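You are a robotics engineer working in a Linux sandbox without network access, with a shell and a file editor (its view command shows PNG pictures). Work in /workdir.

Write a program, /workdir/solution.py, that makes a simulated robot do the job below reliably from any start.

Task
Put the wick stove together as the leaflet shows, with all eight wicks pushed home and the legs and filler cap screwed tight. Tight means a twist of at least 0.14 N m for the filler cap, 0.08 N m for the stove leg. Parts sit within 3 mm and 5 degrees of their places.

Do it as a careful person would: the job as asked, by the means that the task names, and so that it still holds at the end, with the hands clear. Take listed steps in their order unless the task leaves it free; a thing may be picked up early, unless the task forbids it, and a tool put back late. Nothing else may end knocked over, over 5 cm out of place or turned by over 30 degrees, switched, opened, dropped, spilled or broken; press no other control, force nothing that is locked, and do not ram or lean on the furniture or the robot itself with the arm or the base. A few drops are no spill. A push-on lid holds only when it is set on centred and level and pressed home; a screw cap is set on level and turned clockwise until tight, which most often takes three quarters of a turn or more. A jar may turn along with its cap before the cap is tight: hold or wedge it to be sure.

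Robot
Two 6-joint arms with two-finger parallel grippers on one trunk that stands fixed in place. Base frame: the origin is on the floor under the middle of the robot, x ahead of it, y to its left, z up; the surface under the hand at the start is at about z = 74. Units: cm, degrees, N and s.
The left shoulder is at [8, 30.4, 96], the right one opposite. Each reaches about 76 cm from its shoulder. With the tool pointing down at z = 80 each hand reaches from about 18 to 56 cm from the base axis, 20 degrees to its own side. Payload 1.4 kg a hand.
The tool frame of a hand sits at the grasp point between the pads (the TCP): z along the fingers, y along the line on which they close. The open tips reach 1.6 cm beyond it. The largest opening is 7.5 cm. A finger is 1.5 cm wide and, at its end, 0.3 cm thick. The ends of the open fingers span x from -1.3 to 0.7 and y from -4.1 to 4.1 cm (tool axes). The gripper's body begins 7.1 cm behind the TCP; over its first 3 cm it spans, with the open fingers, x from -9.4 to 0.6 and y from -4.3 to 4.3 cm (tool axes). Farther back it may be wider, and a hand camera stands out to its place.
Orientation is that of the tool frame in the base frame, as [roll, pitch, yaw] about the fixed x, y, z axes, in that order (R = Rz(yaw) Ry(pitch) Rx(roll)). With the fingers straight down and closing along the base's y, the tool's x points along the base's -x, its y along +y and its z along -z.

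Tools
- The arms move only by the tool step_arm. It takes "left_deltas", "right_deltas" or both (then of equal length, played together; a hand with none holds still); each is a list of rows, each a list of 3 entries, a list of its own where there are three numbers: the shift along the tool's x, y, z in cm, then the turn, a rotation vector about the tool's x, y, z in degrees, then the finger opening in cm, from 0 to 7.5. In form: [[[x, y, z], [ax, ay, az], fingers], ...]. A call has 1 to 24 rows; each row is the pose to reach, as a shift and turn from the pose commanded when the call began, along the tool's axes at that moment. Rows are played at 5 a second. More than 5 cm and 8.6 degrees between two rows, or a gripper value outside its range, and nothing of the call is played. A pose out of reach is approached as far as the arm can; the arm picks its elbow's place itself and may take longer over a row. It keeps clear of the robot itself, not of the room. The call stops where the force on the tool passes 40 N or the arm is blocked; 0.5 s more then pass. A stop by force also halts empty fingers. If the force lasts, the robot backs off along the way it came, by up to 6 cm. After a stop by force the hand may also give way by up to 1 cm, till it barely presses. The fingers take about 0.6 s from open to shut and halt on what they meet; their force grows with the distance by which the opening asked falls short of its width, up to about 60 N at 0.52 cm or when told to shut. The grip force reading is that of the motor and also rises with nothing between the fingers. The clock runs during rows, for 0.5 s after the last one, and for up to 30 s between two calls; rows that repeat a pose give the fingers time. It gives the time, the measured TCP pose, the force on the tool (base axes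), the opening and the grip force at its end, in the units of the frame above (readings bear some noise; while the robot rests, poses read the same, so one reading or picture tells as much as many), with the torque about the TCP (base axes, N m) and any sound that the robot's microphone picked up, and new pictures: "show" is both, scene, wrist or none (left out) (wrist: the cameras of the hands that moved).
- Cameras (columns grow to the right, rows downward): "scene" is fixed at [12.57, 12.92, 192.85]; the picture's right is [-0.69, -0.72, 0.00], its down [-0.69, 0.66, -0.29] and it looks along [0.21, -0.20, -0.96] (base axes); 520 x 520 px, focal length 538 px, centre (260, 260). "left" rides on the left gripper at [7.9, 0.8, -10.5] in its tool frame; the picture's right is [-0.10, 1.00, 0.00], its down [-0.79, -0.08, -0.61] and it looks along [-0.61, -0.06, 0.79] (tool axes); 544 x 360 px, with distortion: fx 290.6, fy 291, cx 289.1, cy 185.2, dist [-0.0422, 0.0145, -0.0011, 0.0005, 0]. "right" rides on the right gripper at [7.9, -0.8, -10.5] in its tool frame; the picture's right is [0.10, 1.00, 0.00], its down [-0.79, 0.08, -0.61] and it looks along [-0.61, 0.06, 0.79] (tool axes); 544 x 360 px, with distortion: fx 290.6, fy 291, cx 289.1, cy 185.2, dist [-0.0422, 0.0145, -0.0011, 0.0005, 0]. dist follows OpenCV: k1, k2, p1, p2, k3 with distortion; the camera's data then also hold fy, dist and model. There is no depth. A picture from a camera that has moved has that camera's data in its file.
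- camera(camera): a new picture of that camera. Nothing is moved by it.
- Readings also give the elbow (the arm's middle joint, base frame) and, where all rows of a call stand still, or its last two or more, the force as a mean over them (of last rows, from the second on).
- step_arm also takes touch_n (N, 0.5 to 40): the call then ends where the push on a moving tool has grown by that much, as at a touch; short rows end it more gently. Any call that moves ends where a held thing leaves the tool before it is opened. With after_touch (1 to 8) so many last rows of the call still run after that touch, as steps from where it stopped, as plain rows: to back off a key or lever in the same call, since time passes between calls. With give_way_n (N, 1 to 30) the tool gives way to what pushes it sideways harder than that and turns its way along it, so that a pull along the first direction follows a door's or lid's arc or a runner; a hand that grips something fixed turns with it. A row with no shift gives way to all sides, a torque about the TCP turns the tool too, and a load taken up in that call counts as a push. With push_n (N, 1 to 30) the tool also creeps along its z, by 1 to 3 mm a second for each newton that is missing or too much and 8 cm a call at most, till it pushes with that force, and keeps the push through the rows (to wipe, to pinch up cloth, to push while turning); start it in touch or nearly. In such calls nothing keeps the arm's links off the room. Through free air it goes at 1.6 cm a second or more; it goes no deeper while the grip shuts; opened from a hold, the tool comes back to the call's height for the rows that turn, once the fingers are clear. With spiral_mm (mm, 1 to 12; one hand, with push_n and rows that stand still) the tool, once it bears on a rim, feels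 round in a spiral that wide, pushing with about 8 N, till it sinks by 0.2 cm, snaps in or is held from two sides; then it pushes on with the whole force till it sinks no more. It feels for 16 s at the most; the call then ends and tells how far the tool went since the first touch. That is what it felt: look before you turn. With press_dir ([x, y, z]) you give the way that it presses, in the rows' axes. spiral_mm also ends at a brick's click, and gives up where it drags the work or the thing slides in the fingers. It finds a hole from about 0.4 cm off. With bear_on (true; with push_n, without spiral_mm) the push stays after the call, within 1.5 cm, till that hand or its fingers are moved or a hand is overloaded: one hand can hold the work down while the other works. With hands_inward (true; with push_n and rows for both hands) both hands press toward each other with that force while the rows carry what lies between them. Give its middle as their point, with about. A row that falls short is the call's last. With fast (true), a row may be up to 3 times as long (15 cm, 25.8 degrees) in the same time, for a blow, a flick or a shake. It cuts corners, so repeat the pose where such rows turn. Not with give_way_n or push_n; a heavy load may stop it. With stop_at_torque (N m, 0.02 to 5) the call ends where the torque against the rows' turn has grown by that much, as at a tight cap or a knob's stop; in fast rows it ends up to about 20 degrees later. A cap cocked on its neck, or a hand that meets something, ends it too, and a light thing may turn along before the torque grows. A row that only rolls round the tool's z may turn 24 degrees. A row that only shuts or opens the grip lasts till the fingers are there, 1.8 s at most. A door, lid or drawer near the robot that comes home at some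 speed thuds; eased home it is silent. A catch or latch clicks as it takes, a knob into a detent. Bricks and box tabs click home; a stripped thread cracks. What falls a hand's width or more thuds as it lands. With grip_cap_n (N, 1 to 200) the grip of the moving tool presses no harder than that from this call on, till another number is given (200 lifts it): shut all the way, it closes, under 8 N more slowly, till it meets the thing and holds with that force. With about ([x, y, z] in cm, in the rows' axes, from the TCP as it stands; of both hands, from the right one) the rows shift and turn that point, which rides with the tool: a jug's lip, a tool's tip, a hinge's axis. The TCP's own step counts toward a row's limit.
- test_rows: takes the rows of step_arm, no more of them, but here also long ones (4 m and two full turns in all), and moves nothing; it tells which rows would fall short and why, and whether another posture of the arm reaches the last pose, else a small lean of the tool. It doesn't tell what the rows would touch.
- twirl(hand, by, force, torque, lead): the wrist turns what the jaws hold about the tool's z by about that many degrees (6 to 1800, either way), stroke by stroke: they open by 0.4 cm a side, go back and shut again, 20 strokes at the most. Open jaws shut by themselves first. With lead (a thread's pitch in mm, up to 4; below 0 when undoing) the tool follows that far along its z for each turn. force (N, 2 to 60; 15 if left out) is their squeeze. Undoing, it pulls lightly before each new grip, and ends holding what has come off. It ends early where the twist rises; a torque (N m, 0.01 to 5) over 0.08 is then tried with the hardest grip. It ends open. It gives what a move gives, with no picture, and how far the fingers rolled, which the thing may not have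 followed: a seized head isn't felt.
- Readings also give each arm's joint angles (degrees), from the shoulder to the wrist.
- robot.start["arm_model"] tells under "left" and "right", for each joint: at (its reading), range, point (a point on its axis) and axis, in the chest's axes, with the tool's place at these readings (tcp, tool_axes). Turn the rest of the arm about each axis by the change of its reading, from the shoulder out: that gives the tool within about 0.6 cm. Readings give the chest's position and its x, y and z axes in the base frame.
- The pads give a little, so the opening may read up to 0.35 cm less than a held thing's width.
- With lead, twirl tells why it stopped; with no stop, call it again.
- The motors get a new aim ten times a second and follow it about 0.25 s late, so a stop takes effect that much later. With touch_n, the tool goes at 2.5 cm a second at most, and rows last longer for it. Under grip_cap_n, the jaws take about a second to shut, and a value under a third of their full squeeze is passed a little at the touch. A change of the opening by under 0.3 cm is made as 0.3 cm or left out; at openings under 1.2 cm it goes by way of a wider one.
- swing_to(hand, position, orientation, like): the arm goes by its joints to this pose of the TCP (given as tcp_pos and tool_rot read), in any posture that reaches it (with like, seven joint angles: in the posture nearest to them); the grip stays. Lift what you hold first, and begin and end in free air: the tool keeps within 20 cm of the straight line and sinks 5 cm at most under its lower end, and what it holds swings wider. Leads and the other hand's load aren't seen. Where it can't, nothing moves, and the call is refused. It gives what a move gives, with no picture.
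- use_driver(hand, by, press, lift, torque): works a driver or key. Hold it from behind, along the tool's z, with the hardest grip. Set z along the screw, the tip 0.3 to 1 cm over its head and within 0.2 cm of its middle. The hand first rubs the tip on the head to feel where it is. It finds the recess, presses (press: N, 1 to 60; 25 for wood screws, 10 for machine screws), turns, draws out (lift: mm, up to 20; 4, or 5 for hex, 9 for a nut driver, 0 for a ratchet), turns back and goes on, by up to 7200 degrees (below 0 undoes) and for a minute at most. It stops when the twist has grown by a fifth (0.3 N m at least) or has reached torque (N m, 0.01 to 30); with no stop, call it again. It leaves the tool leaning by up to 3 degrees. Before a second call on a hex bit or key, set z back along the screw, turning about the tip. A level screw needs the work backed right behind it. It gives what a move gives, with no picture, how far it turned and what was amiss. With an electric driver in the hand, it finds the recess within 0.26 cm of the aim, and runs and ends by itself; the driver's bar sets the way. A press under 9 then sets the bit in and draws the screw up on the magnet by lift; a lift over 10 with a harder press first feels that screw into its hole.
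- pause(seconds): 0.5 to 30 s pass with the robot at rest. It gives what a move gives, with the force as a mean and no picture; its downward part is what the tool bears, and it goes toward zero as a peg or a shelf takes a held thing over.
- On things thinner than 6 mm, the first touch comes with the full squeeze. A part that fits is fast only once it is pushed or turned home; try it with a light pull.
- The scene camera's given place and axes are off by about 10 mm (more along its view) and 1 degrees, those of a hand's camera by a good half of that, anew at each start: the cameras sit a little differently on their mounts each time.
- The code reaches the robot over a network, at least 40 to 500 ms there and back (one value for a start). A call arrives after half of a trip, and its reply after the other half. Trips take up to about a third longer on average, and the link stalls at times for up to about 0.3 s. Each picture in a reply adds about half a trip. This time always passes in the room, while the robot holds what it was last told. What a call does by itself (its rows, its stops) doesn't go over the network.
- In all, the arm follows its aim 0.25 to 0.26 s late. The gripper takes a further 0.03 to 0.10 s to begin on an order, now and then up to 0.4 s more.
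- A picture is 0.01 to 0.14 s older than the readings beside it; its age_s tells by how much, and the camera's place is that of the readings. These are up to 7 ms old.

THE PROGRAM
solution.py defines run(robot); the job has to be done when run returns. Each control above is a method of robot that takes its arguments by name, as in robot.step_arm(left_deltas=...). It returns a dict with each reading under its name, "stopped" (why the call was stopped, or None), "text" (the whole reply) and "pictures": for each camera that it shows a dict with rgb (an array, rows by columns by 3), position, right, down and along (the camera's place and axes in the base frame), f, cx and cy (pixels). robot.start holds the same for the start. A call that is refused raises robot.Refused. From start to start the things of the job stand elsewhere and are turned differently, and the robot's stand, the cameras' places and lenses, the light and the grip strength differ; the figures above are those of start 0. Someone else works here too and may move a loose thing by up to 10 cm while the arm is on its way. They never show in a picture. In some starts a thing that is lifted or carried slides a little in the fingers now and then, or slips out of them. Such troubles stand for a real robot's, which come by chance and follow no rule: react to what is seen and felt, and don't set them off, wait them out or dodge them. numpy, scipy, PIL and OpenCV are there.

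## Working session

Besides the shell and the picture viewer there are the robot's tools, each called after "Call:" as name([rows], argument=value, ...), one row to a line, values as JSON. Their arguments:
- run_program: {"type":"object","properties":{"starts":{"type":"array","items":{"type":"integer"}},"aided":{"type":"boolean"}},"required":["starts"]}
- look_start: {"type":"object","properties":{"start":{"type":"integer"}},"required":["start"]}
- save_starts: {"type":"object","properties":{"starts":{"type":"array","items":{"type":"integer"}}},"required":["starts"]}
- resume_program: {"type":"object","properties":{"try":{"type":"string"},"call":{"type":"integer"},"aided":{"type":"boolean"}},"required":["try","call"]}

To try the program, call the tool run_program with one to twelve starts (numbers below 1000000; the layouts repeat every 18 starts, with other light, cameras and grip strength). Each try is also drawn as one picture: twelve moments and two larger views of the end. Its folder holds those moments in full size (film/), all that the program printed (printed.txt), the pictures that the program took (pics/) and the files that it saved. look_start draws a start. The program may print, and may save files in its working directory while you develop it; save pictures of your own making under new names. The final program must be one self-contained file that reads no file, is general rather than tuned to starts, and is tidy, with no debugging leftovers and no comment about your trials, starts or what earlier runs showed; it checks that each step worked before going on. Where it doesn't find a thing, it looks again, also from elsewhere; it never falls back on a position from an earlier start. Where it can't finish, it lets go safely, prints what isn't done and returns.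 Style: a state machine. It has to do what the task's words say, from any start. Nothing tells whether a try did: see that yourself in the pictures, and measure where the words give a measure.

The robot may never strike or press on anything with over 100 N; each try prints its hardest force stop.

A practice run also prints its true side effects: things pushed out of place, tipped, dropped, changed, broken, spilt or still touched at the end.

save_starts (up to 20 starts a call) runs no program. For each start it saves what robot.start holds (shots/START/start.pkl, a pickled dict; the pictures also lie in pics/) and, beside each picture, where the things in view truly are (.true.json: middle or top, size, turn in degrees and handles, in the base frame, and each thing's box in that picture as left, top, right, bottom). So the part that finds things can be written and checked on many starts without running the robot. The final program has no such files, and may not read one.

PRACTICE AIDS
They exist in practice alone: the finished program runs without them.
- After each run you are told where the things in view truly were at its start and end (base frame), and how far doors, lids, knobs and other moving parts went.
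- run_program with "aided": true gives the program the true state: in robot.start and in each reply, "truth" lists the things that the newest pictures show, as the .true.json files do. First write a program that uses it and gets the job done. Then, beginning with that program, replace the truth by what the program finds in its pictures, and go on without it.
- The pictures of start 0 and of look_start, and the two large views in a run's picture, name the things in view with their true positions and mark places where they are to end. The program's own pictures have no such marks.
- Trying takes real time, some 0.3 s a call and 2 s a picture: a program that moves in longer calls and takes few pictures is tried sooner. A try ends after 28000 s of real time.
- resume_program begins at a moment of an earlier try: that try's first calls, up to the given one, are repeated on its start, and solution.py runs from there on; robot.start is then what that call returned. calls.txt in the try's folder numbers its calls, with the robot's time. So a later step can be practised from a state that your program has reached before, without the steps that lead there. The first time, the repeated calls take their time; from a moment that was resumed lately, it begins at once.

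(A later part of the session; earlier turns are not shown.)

```bash
cd /workdir && wc -l src/* && ls dev
```

```text
   193 src/10_geometry.py
   484 src/20_vision.py
   296 src/25_parts.py
   212 src/30_hands.py
   163 src/35_room.py
   347 src/40_looking.py
   413 src/50_handling.py
   237 src/60_assembly.py
  2345 total
base.py
build.py
cp.py
e1.py
e2.py
e3.py
e4.py
ed.py
fit0.py
fits.py
geo.py
hooks.py
l.sh
lay0.pkl
lay1.pkl
lay10.pkl
lay11.pkl
lay12.pkl
lay13.pkl
lay14.pkl
lay15.pkl
lay16.pkl
lay17.pkl
lay2.pkl
lay3.pkl
lay4.pkl
lay5.pkl
lay6.pkl
lay8.pkl
lay9.pkl
lib.py
log.sh
mfits.py
mont.py
old_50.py
refit.py
show.py
stat.py
sum.sh
summ.py
surv.py
t_err.py
t_err2.py
t_fing.py
t_fing2.py
t_margins.py
t_parts.py
t_parts2.py
t_parts3.py
t_plan.py
t_rest.py
t_stock.py
t_tank.py
t_tank2.py
t_tank3.py
tag.py
x0.py
x1.py
x2.py
x3.py
x4.py
x5.py
```

```bash
cd /workdir && cat src/10_geometry* src/20_vision*
```

```text
"""Puts a wick stove together with two arms, guided by the cameras on their hands.

Every part is a small 3D model whose edges are fitted to the pictures. The tank serves as the
target on which the arms are calibrated, and each part is steered onto its seat by eye.
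Units: cm, degrees, N. Poses are 4 x 4 matrices in the robot's base frame.
"""
import copy
import heapq
import itertools

import cv2
import numpy as np
from scipy.optimize import least_squares
from scipy.spatial.distance import cdist
from scipy.spatial.transform import Rotation

# ---------------------------------------------------------------------------------------------
# Poses
# ---------------------------------------------------------------------------------------------

UP = np.array([0.0, 0.0, 1.0])
TABLE = 74.0
BOARD = 75.0


def sind(a):
    return np.sin(np.radians(a))


def cosd(a):
    return np.cos(np.radians(a))


def heading(v):
    return float(np.degrees(np.arctan2(v[1], v[0])))


def wrap(angle, period=360.0):
    return (angle + period / 2) % period - period / 2


def norm(v):
    return np.linalg.norm(v, axis=-1)


def unit(v):
    v = np.asarray(v, float)
    return v / np.maximum(norm(v), 1e-9)[..., None]


def rot_x(a):
    c, s = cosd(a), sind(a)
    return np.array([[1, 0, 0], [0, c, -s], [0, s, c]])


def rot_y(a):
    c, s = cosd(a), sind(a)
    return np.array([[c, 0, s], [0, 1, 0], [-s, 0, c]])


def rot_z(a):
    c, s = cosd(a), sind(a)
    return np.array([[c, -s, 0], [s, c, 0], [0, 0, 1]])


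def from_rotvec(w):
    return cv2.Rodrigues(np.radians(np.asarray(w, float)))[0]


def to_rotvec(R):
    return Rotation.from_matrix(R[:3, :3]).as_rotvec(degrees=True)


def turn_onto(a, b):
    """The smallest rotation that takes direction a to direction b."""
    axis = np.cross(a, b)
    return from_rotvec(unit(axis) * np.degrees(np.arctan2(norm(axis), np.dot(a, b))))


def pose(p=(0, 0, 0), R=None):
    T = np.eye(4)
    T[:3, 3] = p
    if R is not None:
        T[:3, :3] = R
    return T


def inverse(T):
    return pose(-T[:3, :3].T @ T[:3, 3], T[:3, :3].T)


def apply(T, X):
    return np.asarray(X, float) @ T[:3, :3].T + T[:3, 3]


def about(point, R):
    """The motion that turns by R about a point."""
    point = np.asarray(point, float)
    return pose(point - R @ point, R)


def shifted(T, by):
    return pose(by) @ T


def raised(T, by):
    return shifted(T, by * UP)


def between(A, B, share):
    turn = to_rotvec(B[:3, :3] @ A[:3, :3].T)
    return pose(A[:3, 3] + share * (B[:3, 3] - A[:3, 3]), from_rotvec(share * turn) @ A[:3, :3])


def gap(A, B):
    """Distance and angle between two poses."""
    return float(norm(A[:3, 3] - B[:3, 3])), float(norm(to_rotvec(A[:3, :3] @ B[:3, :3].T)))


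def tilt(T):
    return float(np.degrees(np.arccos(np.clip(T[2, 2], -1, 1))))


def polar(radius, angle, z=0.0):
    return np.array([radius * cosd(angle), radius * sind(angle), z])


FINGERS_DOWN = np.diag([-1.0, 1.0, -1.0])


def tool_rotation(yaw, pitch=0.0):
    """The tool looking towards yaw, its fingers leaning forward by pitch and closing level."""
    return rot_z(yaw) @ rot_y(-pitch) @ FINGERS_DOWN


# ---------------------------------------------------------------------------------------------
# Arm kinematics
# ---------------------------------------------------------------------------------------------

MIRROR = {"right": 1.0, "left": -1.0}
UPPER_ARM, FOREARM, ELBOW_BEND, WRIST_LINK = 26.40, 25.22, 13.76, 7.44
WRIST_IN_TOOL = np.array([-4.41, 0.0, -16.59])
JOINT_LOW = np.array([-148.0, -88.0, 2.0, -88.0, 2.0, -118.0])
JOINT_HIGH = np.array([173.0, 118.0, 175.0, 88.0, 178.0, 118.0])


def arm_root(side):
    return np.array([6.0, -30.0 * MIRROR[side], 96.0])


def bearing(side, point):
    return heading(np.asarray(point[:2]) - arm_root(side)[:2])


def arm_points(side, q):
    """Shoulder, elbow, end of the forearm and wrist centre for the joint angles q."""
    slopes = np.array([q[1], q[1] + q[2] - ELBOW_BEND, q[1] + q[2] + q[3]])
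    lengths = np.array([UPPER_ARM, FOREARM, WRIST_LINK])
    out = 2.0 + np.r_[0.0, np.cumsum(lengths * sind(slopes))]
    height = np.r_[0.0, np.cumsum(lengths * cosd(slopes))]
    yaw = MIRROR[side] * q[0]
    return arm_root(side) + np.stack([out * cosd(yaw), out * sind(yaw), height], 1)


def forward(side, q):
    m = MIRROR[side]
    R = (rot_z(m * q[0]) @ rot_y(q[1] + q[2] + q[3] - 180) @ rot_x(m * (90 - q[4]))
         @ rot_z(-m * q[5]) @ FINGERS_DOWN)
    return pose(arm_points(side, q)[3] - R @ WRIST_IN_TOOL, R)


def backward(side, T):
    """Joint angles for a tool pose, and their leeway in degrees (below 0: out of reach)."""
    m = MIRROR[side]
    wrist = apply(T, WRIST_IN_TOOL) - arm_root(side)
    yaw = heading(wrist)
    M = rot_z(-yaw) @ T[:3, :3] @ FINGERS_DOWN
    slope = 180 + np.degrees(np.arctan2(M[0, 2], M[2, 2]))
    lean = np.degrees(np.arcsin(np.clip(-M[1, 2], -1, 1)))
    roll = np.degrees(np.arctan2(M[1, 0], M[1, 1]))
    out = np.hypot(wrist[0], wrist[1]) - 2.0 - WRIST_LINK * sind(slope)
    height = wrist[2] - WRIST_LINK * cosd(slope)
    span = np.hypot(out, height)
    cosine = (span ** 2 - UPPER_ARM ** 2 - FOREARM ** 2) / (2 * UPPER_ARM * FOREARM)
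    bend = np.degrees(np.arccos(np.clip(cosine, -1, 1)))
    shoulder = np.degrees(np.arctan2(out, height)
                          - np.arctan2(FOREARM * sind(bend), UPPER_ARM + FOREARM * cosd(bend)))
    elbow = bend + ELBOW_BEND
    q = np.array([m * yaw, shoulder, elbow, slope - shoulder - elbow, 90 - m * lean, -m * roll])
    stretch = 5.0 * (UPPER_ARM + FOREARM - 0.3 - span)
    return q, float(min((q - JOINT_LOW).min(), (JOINT_HIGH - q).min(), stretch))


# ---------------------------------------------------------------------------------------------
# Shapes and their edges in a picture
# ---------------------------------------------------------------------------------------------

# Materials. At an edge, the one listed first tells which change of colour to look for.
# Cast iron shows light where it faces up, and dark elsewhere.
(FINGER, HOLE, COTTON, RED, GREEN, BRASS, PAPER, LIP, BORE, INSIDE, LIT, IRON, MESH, SHEET, STEEL, WOOD,
 NOTHING, CAST) = range(18)
CONTRAST = {FINGER: (-0.5, -0.5, -0.5), HOLE: (-0.6, -0.4, 0.0), (COTTON, WOOD): (-0.7, -0.2, 1.5),
            RED: (0.6, -1.0, 0.0), GREEN: (-1.0, 0.9, 0.0), BRASS: (0.45, 0.35, -1.0),
            PAPER: (0.3, 0.3, 0.3), LIP: (0.4, 0.4, 0.4), INSIDE: (-0.4, -0.4, -0.2),
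            LIT: (0.6, -1.8, 1.3), IRON: (-0.5, -0.5, 0.0), MESH: (-0.4, -0.4, -0.2),
            WOOD: (1.0, -0.3, -0.7), (GREEN, BRASS): (-1.0, 0.5, 0.5), (LIT, IRON): (0.4, 0.4, 0.4),
            (COTTON, GREEN): (1.0, -0.9, 0.3), (COTTON, BRASS): (-0.45, -0.35, 1.0)}
BRIGHT_LINE = (0.0, 0.0, 0.0, 1.0)

# Colours, as ranges of log(red / green), log(blue / green) and log(brightness) against the table's.
COLOURS = {COTTON: ((0.045, 0.21), (-0.15, 0.14), (-0.45, 2)), LIP: ((0.04, 0.17), (-0.09, 0.16), (-0.6, 2)),
           LIT: ((0.04, 0.18), (0.015, 0.17), (-0.8, 0.45)), IRON: ((0.035, 0.19), (0.0, 0.18), (-3, -0.2)),
           BRASS: ((0.1, 0.6), (-2, -0.55), (-3, 2)), RED: ((0.55, 3), (-0.6, 0.2), (-3, 2)),
           GREEN: ((-2, -0.2), (-0.45, 0.05), (-3, 2)), WOOD: ((0.17, 0.45), (-0.48, -0.16), (-3, 2))}
COMMON_TINTS = np.array([(0, 0), (0.28, -0.29), (0.09, 0.07)])  # table, wood and grey
TABLE_TINT = np.array([-0.08, -0.07])


def contrast_table():
    table = np.zeros((NOTHING + 1, NOTHING + 1, 4), np.float32)
    for a, b in itertools.combinations(range(NOTHING + 1), 2):
        table[a, b, :3] = CONTRAST.get((a, b), CONTRAST.get(a, 0.0))
        table[b, a] = -table[a, b]
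    return table


EDGE_CONTRAST = contrast_table()


class Shape:
    """Turned surfaces with axes along z, and flat faces, each of some material."""

    def __init__(self, step=0.3):
        self.step = step
        self.cones = np.zeros((0, 8))
        self.triangles = np.zeros((0, 3, 3))
        self.triangle_material = np.zeros(0, int)
        self.creases = np.zeros((0, 6))
        self.glints = np.zeros((0, 6))

    def circle(self, radius, z, at=(0, 0)):
        count = int(np.clip(2 * np.pi * radius / self.step, 14, 100))
        a = np.arange(count) * 360.0 / count
        return np.stack([at[0] + radius * cosd(a), at[1] + radius * sind(a), z + 0 * a,
                         -sind(a), cosd(a), 0 * a], 1)

    def bead(self, radius, z):
        """Adds a rolled rim, which shows as a bright line."""
        self.glints = np.vstack([self.glints, self.circle(radius, z)])
        return self

    def turned(self, profile, material, at=(0, 0), inner=None, creased=True):
        """Adds the surface of a profile of (radius, z), listed from the foot up and inwards."""
        for (r0, z0), (r1, z1) in zip(profile, profile[1:]):
            z1 += 1e-3 * (z0 == z1)
            row = [at[0], at[1], r0, z0, r1, z1, material, material if inner is None else inner]
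            self.cones = np.vstack([self.cones, row])
        self.creases = np.vstack([self.creases] + [self.circle(r, z, at) for r, z in profile if r and creased])
        return self

    def face(self, corners, material):
        """Adds a flat face; all of it must be in sight from its first corner."""
        P = np.array(corners, float)
        fan = [[P[0], P[i], P[i + 1]] for i in range(1, len(P) - 1)]
        self.triangles = np.concatenate([self.triangles, fan])
        self.triangle_material = np.r_[self.triangle_material, [material] * len(fan)]
        for a, b in zip(P, np.roll(P, -1, 0)):
            count = int(np.clip(round(norm(b - a) / self.step), 1, 40))
            share = (np.arange(count)[:, None] + 0.5) / count
            line = np.c_[a + share * (b - a), np.tile(unit(b - a), (count, 1))]
            self.creases = np.vstack([self.creases, line])
        self.creases = self.creases[np.unique(self.creases[:, :3].round(3), axis=0, return_index=True)[1]]
        return self

    def loft(self, sections, material):
        """Adds the solid that joins cross-sections with equally many corners."""
        self.face(sections[0], material).face(sections[-1], material)
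        for A, B in zip(sections, sections[1:]):
            for i in range(len(A)):
                self.face([A[i - 1], A[i], B[i], B[i - 1]], material)
        return self

    def box(self, low, high, material, T=np.eye(4)):
        plan = [(low[0], low[1]), (high[0], low[1]), (high[0], high[1]), (low[0], high[1])]
        return self.loft([apply(T, [(x, y, z) for x, y in plan]) for z in (low[2], high[2])], material)

    def cast(self, eye, rays, up):
        """Distance to, and material of, what each ray meets first."""
        depths, materials = [np.full((len(rays), 1), 1e6)], [np.full((len(rays), 1), NOTHING)]
        if len(self.cones):
            cx, cy, r0, z0, r1, z1, outer, inner = self.cones.T
            slope = (r1 - r0) / (z1 - z0)
            ox, oy, r = eye[0] - cx, eye[1] - cy, r0 + slope * (eye[2] - z0)
            dx, dy, dz = rays[:, :1], rays[:, 1:2], rays[:, 2:]
            a = dx * dx + dy * dy - (slope * dz) ** 2
            b = ox * dx + oy * dy - r * slope * dz
            square = b * b - a * (ox * ox + oy * oy - r * r)
            root = np.sqrt(np.maximum(square, 0))
            for sign, material in ((-1, outer), (1, inner)):
                t = (sign * root - b) / a
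                z = eye[2] + t * dz
                depths.append(np.where((square > 0) & (t > 0) & ((z - z0) * (z - z1) <= 0), t, np.inf))
                materials.append(np.broadcast_to(material.astype(int), t.shape))
        if len(self.triangles):
            V = self.triangles - eye
            normals = np.cross(V, np.roll(V, -1, 1))
            volume = (V[:, 0] * normals[:, 1]).sum(1)
            sides = np.einsum("rk,tek->ert", rays, normals * np.sign(volume)[:, None, None])
            depths.append(np.where(sides.min(0) >= 0, np.abs(volume) / (sides.sum(0) + 1e-12), np.inf))
            shade = np.where(np.abs(unit(normals.sum(1)) @ up) > 0.7, LIT, IRON)
            material = np.where(self.triangle_material == CAST, shade, self.triangle_material)
            materials.append(np.broadcast_to(material, depths[-1].shape))
        depths, materials = np.hstack(depths), np.hstack(materials)
        first = np.arange(len(rays)), depths.argmin(1)
        return depths[first], materials[first]

    def outline(self, eye):
        """Points and directions of all glints, all creases and the turned surfaces' flanks."""
        lines = [self.glints, self.creases]
        for cx, cy, r0, z0, r1, z1, _, _ in self.cones:
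            count = int(abs(z1 - z0) / self.step)
            slope = (r1 - r0) / (z1 - z0)
            cosine = (r0 + slope * (eye[2] - z0)) / np.hypot(eye[0] - cx, eye[1] - cy)
            if count == 0 or abs(cosine) >= 1:
                continue
            share = (np.arange(count)[:, None] + 0.5) / count
            for sign in (-1, 1):
                a = heading(eye - (cx, cy, 0)) + sign * np.degrees(np.arccos(cosine))
                foot, top = polar(r0, a, z0), polar(r1, a, z1)
                lines.append(np.c_[(cx, cy, 0) + foot + share * (top - foot),
                                   np.tile(unit(top - foot), (count, 1))])
        lines = np.vstack(lines)
        return lines[:, :3], lines[:, 3:]


class Body:
    """A shape at a pose."""

    def __init__(self, shape, T):
        self.shape, self.T = shape, T

    @property
    def place(self):
        return self.T[:3, 3]

    def cast(self, eye, rays):
        return self.shape.cast(apply(inverse(self.T), eye), rays @ self.T[:3, :3], self.T[2, :3])


class Shot:
    """A picture, the pose T of its camera, and the robot's own parts that show in it."""

    def __init__(self, picture, T, fingers):
        self.rgb = cv2.GaussianBlur(np.asarray(picture["rgb"], np.float32), (0, 0), 0.7)
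        self.focal = np.array([picture["f"], picture.get("fy", picture["f"])], float)
        self.centre = np.array([picture["cx"], picture["cy"]], float)
        self.lens = np.array(picture.get("dist", np.zeros(5)), float)
        self.size = np.array(self.rgb.shape[1::-1])
        self.T = T
        self.fingers = [(f.shape, inverse(self.T) @ f.T) for f in fingers]
        light = cv2.GaussianBlur(self.rgb.mean(2), (0, 0), 4)[..., None] + 40
        self.slopes = [cv2.Sobel(self.rgb, cv2.CV_32F, *d) * 20 / light for d in ((1, 0), (0, 1))]
        self.relief = self.rgb.min(2) * 100 / light[..., 0]
        self.tints, self.maps = balanced_tints(self.rgb), {}

    @property
    def eye(self):
        return self.T[:3, 3]

    def from_pose(self, T, fingers=None):
        """The same picture with its camera at another pose."""
        shot = copy.copy(self)
        shot.T = T
        if fingers is not None:
            shot.fingers = [(f.shape, inverse(T) @ f.T) for f in fingers]
        return shot

    def own_parts(self):
        return [Body(shape, self.T @ T) for shape, T in self.fingers]

    def project(self, X):
< truncated lines 382-394 >
...t) else flat[:, 0]
        return unit(np.c_[flat, np.ones(len(flat))]) @ self.T[:3, :3].T

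    def shows(self, pixels, margin=3):
        return ((pixels > margin) & (pixels < self.size - 1 - margin)).all(-1)

    def likeness(self, material):
        """How far each pixel has the material's colour, from 0 to 1."""
        if material not in self.maps:
            low, high = np.array(COLOURS[material], np.float32).T
            inside = np.minimum(self.tints - low, high - self.tints) / np.float32((0.04, 0.04, 0.2))
            self.maps[material] = np.clip(0.5 + inside.min(2), 0, 1)
        return self.maps[material]

    def beside_fingers(self):
        """1 for the pixels that do not show the camera's own gripper."""
        if FINGER not in self.maps:
            pixels = np.stack(np.meshgrid(*(np.arange(2, n, 4) for n in self.size)), -1)
            free = cast_all(self.own_parts(), self.eye, self.rays(pixels))[1] == NOTHING
            free = cv2.erode(free.reshape(pixels.shape[:2]).astype(np.float32), np.ones((3, 3), np.uint8))
            self.maps[FINGER] = cv2.resize(free, self.size, interpolation=cv2.INTER_NEAREST)
        return self.maps[FINGER]

    def beside_cloth(self):
        """1 for the pixels that show no blue checked cloth."""
        blue = (self.tints[..., 1] > 0.22).astype(np.float32)
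        return 1 - cv2.morphologyEx(cv2.medianBlur(blue, 3), cv2.MORPH_CLOSE, np.ones((29, 29), np.uint8))

    def edge_strength(self, pixels, normals, contrast):
        """How well the picture at pixels [edge, trial] shows each edge's change of colour."""
        sx, sy = (sample(s, pixels) for s in self.slopes)
        across = sx * normals[:, None, :1] + sy * normals[:, None, 1:]
        known = np.abs(contrast).sum(1)[:, None] > 0
        strength = np.where(known, (across * contrast[:, None, :3]).sum(-1), 0.6 * norm(across))
        glint = contrast[:, 3] > 0
        if glint.any():
            a, b, c = (sample(self.relief, pixels[glint] + d * normals[glint, None]) for d in (-2, 0, 2))
            strength[glint] = b - 0.5 * (a + c) - 0.25 * np.abs(a - c)
        return strength


def balanced_tints(rgb):
    """The colours of a picture, freed of the camera's cast and gain."""
    logs = np.log(rgb + 8)
    tints = np.stack([logs[..., 0] - logs[..., 1], logs[..., 2] - logs[..., 1], logs.mean(2)], 2)
    some = tints[::8, ::8].reshape(-1, 3)
    casts = TABLE_TINT + np.array(list(itertools.product(np.arange(-0.06, 0.061, 0.015), repeat=2)))
    near = np.stack([np.exp(-(cdist(casts + tint, some[:, :2]) / 0.025) ** 2) for tint in COMMON_TINTS])
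    best = np.sqrt(near.mean(2)).sum(0).argmax()
    weights = near[:2, best].sum(0) + 1e-6
    return tints - np.float32([*casts[best], np.average(some[:, 2], weights=weights)])


def stated_camera(picture):
    U, _, Vt = np.linalg.svd(np.stack([picture["right"], picture["down"], picture["along"]], 1))
    return pose(picture["position"], U @ Vt)


def sample(image, pixels):
    """Image values at pixels [n, m, 2]; 0 outside the image."""
    pixels = np.clip(pixels, -9, 9999).astype(np.float32)
    return cv2.remap(image, pixels[..., 0], pixels[..., 1], cv2.INTER_LINEAR)


def cast_all(bodies, eye, rays):
    depths, materials = (np.array(v) for v in zip(*[b.cast(eye, rays) for b in bodies]))
    first = depths.argmin(0), np.arange(len(rays))
    return depths[first], materials[first]


class Edges:
    """The points at which some bodies should show an edge in a shot."""

    def __init__(self, shot, bodies, others=()):
        self.shot = shot
        scene = [*bodies, *others, *shot.own_parts()]
        outlines = [(b.T, *b.shape.outline(apply(inverse(b.T), shot.eye))) for b in bodies]
        X = np.vstack([apply(T, points) for T, points, _ in outlines])
        along = np.vstack([directions @ T[:3, :3].T for T, _, directions in outlines])
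        glint = np.concatenate([np.arange(len(o[1])) < len(b.shape.glints) for b, o in zip(bodies, outlines)])
        keep = shot.shows(shot.project(X))
        X, along, glint = X[keep], along[keep], glint[keep]
        keep = cast_all(scene, shot.eye, unit(X - shot.eye))[0] > norm(X - shot.eye) - 0.06
        X, along, glint = X[keep], along[keep], glint[keep]
        pixels = shot.project(X)
        normals = unit((shot.project(X + 0.01 * along) - pixels)[:, ::-1] * (1, -1))
        probes = pixels + np.array([-1.6, -0.1, 0.1, 1.6])[:, None, None] * normals
        m = cast_all(scene, shot.eye, shot.rays(probes))[1].reshape(4, -1)
        keep = (m[0] == m[1]) & (m[2] == m[3]) & (m[1] != m[2]) | glint
        if shot.fingers:
            keep &= m.min(0) != FINGER
        self.X, self.normals, self.sides = X[keep], normals[keep], m[1:3].T[keep]
        self.contrast = np.where(glint[:, None], BRIGHT_LINE, EDGE_CONTRAST[m[2], m[1]])[keep]

    def __len__(self):
        return len(self.X)

    def thinned(self, count):
        keep = np.unique(np.linspace(0, len(self) - 1, min(count, len(self))).astype(int))
        self.X, self.normals, self.sides, self.contrast = (
            values[keep] for values in (self.X, self.normals, self.sides, self.contrast))
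        return self

    def scores(self, pixels):
        """Mean clipped edge strength for trial places pixels [edge, trial]."""
        return np.clip(self.shot.edge_strength(pixels, self.normals, self.contrast), -10, 25).mean(0)

    def colour_scores(self, pixels, material, likeness):
        """How far the material's colour lies on its side of the outline, and only there."""
        side = np.diff((self.sides == material).astype(int))[:, 0]
        step = 1.8 * (side[:, None] * self.normals)[side != 0, None]
        if len(step) == 0:
            return np.zeros(pixels.shape[1])
        inner, outer = (sample(likeness, pixels[side != 0] + d) for d in (step, -1.5 * step))
        return (inner - outer).mean(0)

    def best_shift(self, reach):
        """The shift of the whole outline in the picture that matches best."""
        steps = np.arange(-reach, reach + 1, 2.0 if reach > 12 else 1.0)
        shifts = np.stack(np.meshgrid(steps, steps), -1).reshape(-1, 2)
        few = copy.copy(self).thinned(120)
        scores = few.scores(self.shot.project(few.X)[:, None] + shifts)
        return shifts[np.argmax(scores * (1 - 0.1 * (norm(shifts) / reach) ** 2))]

    def search(self, pixels, reach):
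        """The strongest edge near each of the pixels along its normal: place and strength."""
        steps = np.arange(-reach - 0.5, reach + 0.51, 0.5)
        trials = pixels[:, None] + steps[:, None] * self.normals[:, None]
        strength = self.shot.edge_strength(trials, self.normals, self.contrast)
        i = np.clip((strength * np.exp(-0.5 * (steps / reach) ** 2)).argmax(1), 1, len(steps) - 2)
        a, b, c = (strength[np.arange(len(i)), i + k] for k in (-1, 0, 1))
        offset = steps[i] + 0.5 * np.clip(0.5 * (a - c) / np.minimum(a - 2 * b + c, -1e-6), -1, 1)
        return pixels + offset[:, None] * self.normals, b


class Fit:
    """The outcome of a fit: the motion that it made, and how well the edges then agree."""

    def __init__(self, motion, agreement, points):
        self.motion, self.agreement, self.points = motion, agreement, points

    def good(self, agreement=0.5, points=15):
        return self.agreement >= agreement and self.points >= points


def fit(shots, bodies, spread, others=(), frame=None, jump=0, reaches=(5, 3.5, 2.5, 2, 2)):
    """Moves the bodies together till their edges lie on those in the shots.

    spread: how far they may be off, as three shifts along and three turns about frame's axes.
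    jump: how far off they may be in all or each of the pictures, in pixels, if more than the first reach.
    """
    frame = pose(bodies[0].place) if frame is None else frame
    start = [b.T for b in bodies]
    spread, x = np.asarray(spread, float), np.zeros(6)
    jumps = dict(zip(shots, np.broadcast_to(jump, len(shots))))
    motion, agreement, count = np.eye(4), 0.0, 0
    for turn, reach in enumerate(reaches):
        if turn in (0, 1, 3):
            sets = [e for e in (Edges(s, bodies, others) for s in shots) if len(e) >= 4]
            local = [apply(inverse(motion @ frame), e.X) for e in sets]
        if not sets:
            return Fit(motion, 0.0, 0)
        targets, clear = [], []
        for e, P in zip(sets, local):
            shift = e.best_shift(jumps[e.shot]) if jumps[e.shot] and turn == 0 else 0.0
            found, strength = e.search(e.shot.project(apply(motion @ frame, P)) + shift, reach)
            targets.append(found)
            clear.append(np.clip((strength - 2) / 10, 0, 1))
        clear = np.concatenate(clear)
        weights = clear * np.concatenate([np.full(len(e), min(1.0, 60 / len(e))) for e in sets])
        for inner in range(4):
            F = motion @ frame
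            rows, errors = [], []
            for e, P, found in zip(sets, local, targets):
                X = apply(F, P)
                pixels = e.shot.project(X)
                pull = np.stack([((e.shot.project(X + 0.01 * axis) - pixels) * e.normals).sum(1) / 0.01
                                 for axis in F[:3, :3].T], 1)
                rows.append(np.c_[pull, np.radians(np.cross(P, pull))])
                errors.append(((found - pixels) * e.normals).sum(1))
            J, errors = np.vstack(rows), np.concatenate(errors)
            tolerance = max(0.8, reach / 4) + (np.max(jump) if turn == inner == 0 else 0)
            w = weights / (1 + (errors / tolerance) ** 2) / 0.7 ** 2
            x += np.linalg.solve(J.T @ (J * w[:, None]) + np.diag(spread ** -2),
                                 J.T @ (w * errors) - x / spread ** 2)
            motion = frame @ pose(x[:3], from_rotvec(x[3:])) @ inverse(frame)
        for b, T in zip(bodies, start):
            b.T = motion @ T
        count, share = len(errors), np.concatenate([np.full(len(e), min(1.0, 40 / len(e))) for e in sets])
        agreement = float(np.average((np.abs(errors) < 1.2) & (clear > 0.25 * clear.max()), weights=share))
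    return Fit(motion, agreement, count)


def match(shots, bodies, spread, enough=0.7, tries=5, frame=None, jump=0, **options):
    """Fits from several starting poses within the spread and keeps the best outcome."""
    frame = pose(bodies[0].place) if frame is None else frame
    start, best = [b.T for b in bodies], Fit(np.eye(4), -1.0, 0)
    chance = np.random.default_rng(1)
    for scatter, leap in [(0, 1), (0, 0.3)] + [(1, 1)] * (tries - 1):
        x = chance.uniform(-1, 1, 6) * spread * scatter
        nudge = frame @ pose(x[:3], from_rotvec(x[3:])) @ inverse(frame)
        for b, T in zip(bodies, start):
            b.T = nudge @ T
        outcome = fit(shots, bodies, spread, frame=nudge @ frame, jump=np.multiply(jump, leap), **options)
        if outcome.agreement > best.agreement:
            best = Fit(outcome.motion @ nudge, outcome.agreement, outcome.points)
        if best.agreement >= enough:
            break
    for b, T in zip(bodies, start):
        b.T = best.motion @ T
    return best


SCAN_STEP, SCAN_TILE, FARTHEST = 0.3, 20, 65.0


def grid(low, high):
    x, y = (np.arange(a, b, SCAN_STEP) for a, b in zip(low[:2], high[:2]))
    return np.stack(np.meshgrid(x, y, [TABLE], indexing="ij"), -1)[:, :, 0]


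class Cover:
    """What hides places from a camera: all within the outlines of some things, and what lies behind others."""

    def __init__(self, outlined, blocks):
        self.hulls, self.blocks = [apply(thing.T, thing.kind.hull) for thing in outlined], blocks

    def free(self, shot):
        """1 for the pixels that show neither the gripper nor one of the outlined things."""
        free = shot.beside_fingers().copy()
        for points in self.hulls:
            points = points[apply(inverse(shot.T), points)[:, 2] > 2]
            if len(points) > 2:
                corners = cv2.convexHull(np.clip(shot.project(points), -3000, 3000).astype(np.int32))
                cv2.fillConvexPoly(free, corners, 0)
                cv2.polylines(free, [corners], True, 0, 5)
        return free

    def sight(self, shot, points, free=None):
        """How well each of a grid of points can be made out, from 0 to 1."""
        free = self.free(shot) if free is None else free
        pixels, distance = shot.project(points), norm(points - shot.eye)
        clear = (sample(free, pixels) > 0.5) & shot.shows(pixels, 10) & (distance < FARTHEST)
        for block in self.blocks:
            back = inverse(block.T)
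            clear[clear] = ~block.kind.solid.hides(apply(back, shot.eye), apply(back, points[clear]))
        return clear * np.minimum(1, 32 / distance) ** 2


class Sketch:
    """What is looked for in a search: a shape in some postures, a point on it and its colour there."""

    def __init__(self, shape, mark, colour=None, turns=(0,), posture=np.eye(4), least=0.3):
        self.shape, self.mark, self.colour, self.least = shape, np.array(mark, float), colour, least
        self.postures = [pose(R=rot_z(a)) @ posture for a in turns]

    def scan(self, shot, likeness, posture, places, wanted):
        """How well a shot shows the sketch at those of a grid of places that are wanted."""
        scores = np.zeros(places.shape[:2], np.float32)
        bare = shot.from_pose(shot.T, ())
        for i, j in itertools.product(*(range(0, n, SCAN_TILE) for n in places.shape[:2])):
            part = np.s_[i:i + SCAN_TILE, j:j + SCAN_TILE]
            if wanted[part].any():
                spots = places[part][wanted[part]]
                edges = Edges(bare, [Body(self.shape, shifted(posture, spots.mean(0)))]).thinned(40)
                if len(edges) >= 8:
                    pixels = shot.project(edges.X[:, None] + (spots - spots.mean(0)))
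                    sharp = np.clip(edges.scores(pixels) / 12, 0, 1)
                    fitting = sharp if self.colour is None else edges.colour_scores(pixels, self.colour, likeness)
                    scores[part][wanted[part]] = np.sqrt(sharp * np.maximum(fitting, 0))
        return cv2.dilate(scores, np.ones((5, 5), np.uint8))

    def evidence(self, shots, places, cover):
        """How well the shots together show each posture at each of the places, from 0 to 1."""
        total, count = np.zeros((len(self.postures), *places.shape[:2])), np.zeros(places.shape[:2])
        marks = places + apply(self.postures[0], self.mark)
        for shot in shots:
            free = cover.free(shot) * shot.beside_cloth()
            sight = cover.sight(shot, marks, free)
            likeness = free if self.colour is None else free * shot.likeness(self.colour)
            wanted = sight * sample(cv2.dilate(likeness, np.ones((3, 3), np.uint8)), shot.project(marks)) > 0.1
            total += [sight * self.scan(shot, likeness, posture, places, wanted) for posture in self.postures]
            count += sight
        return np.array([cv2.GaussianBlur(t / (count + 0.5), (0, 0), 1) for t in total])
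```

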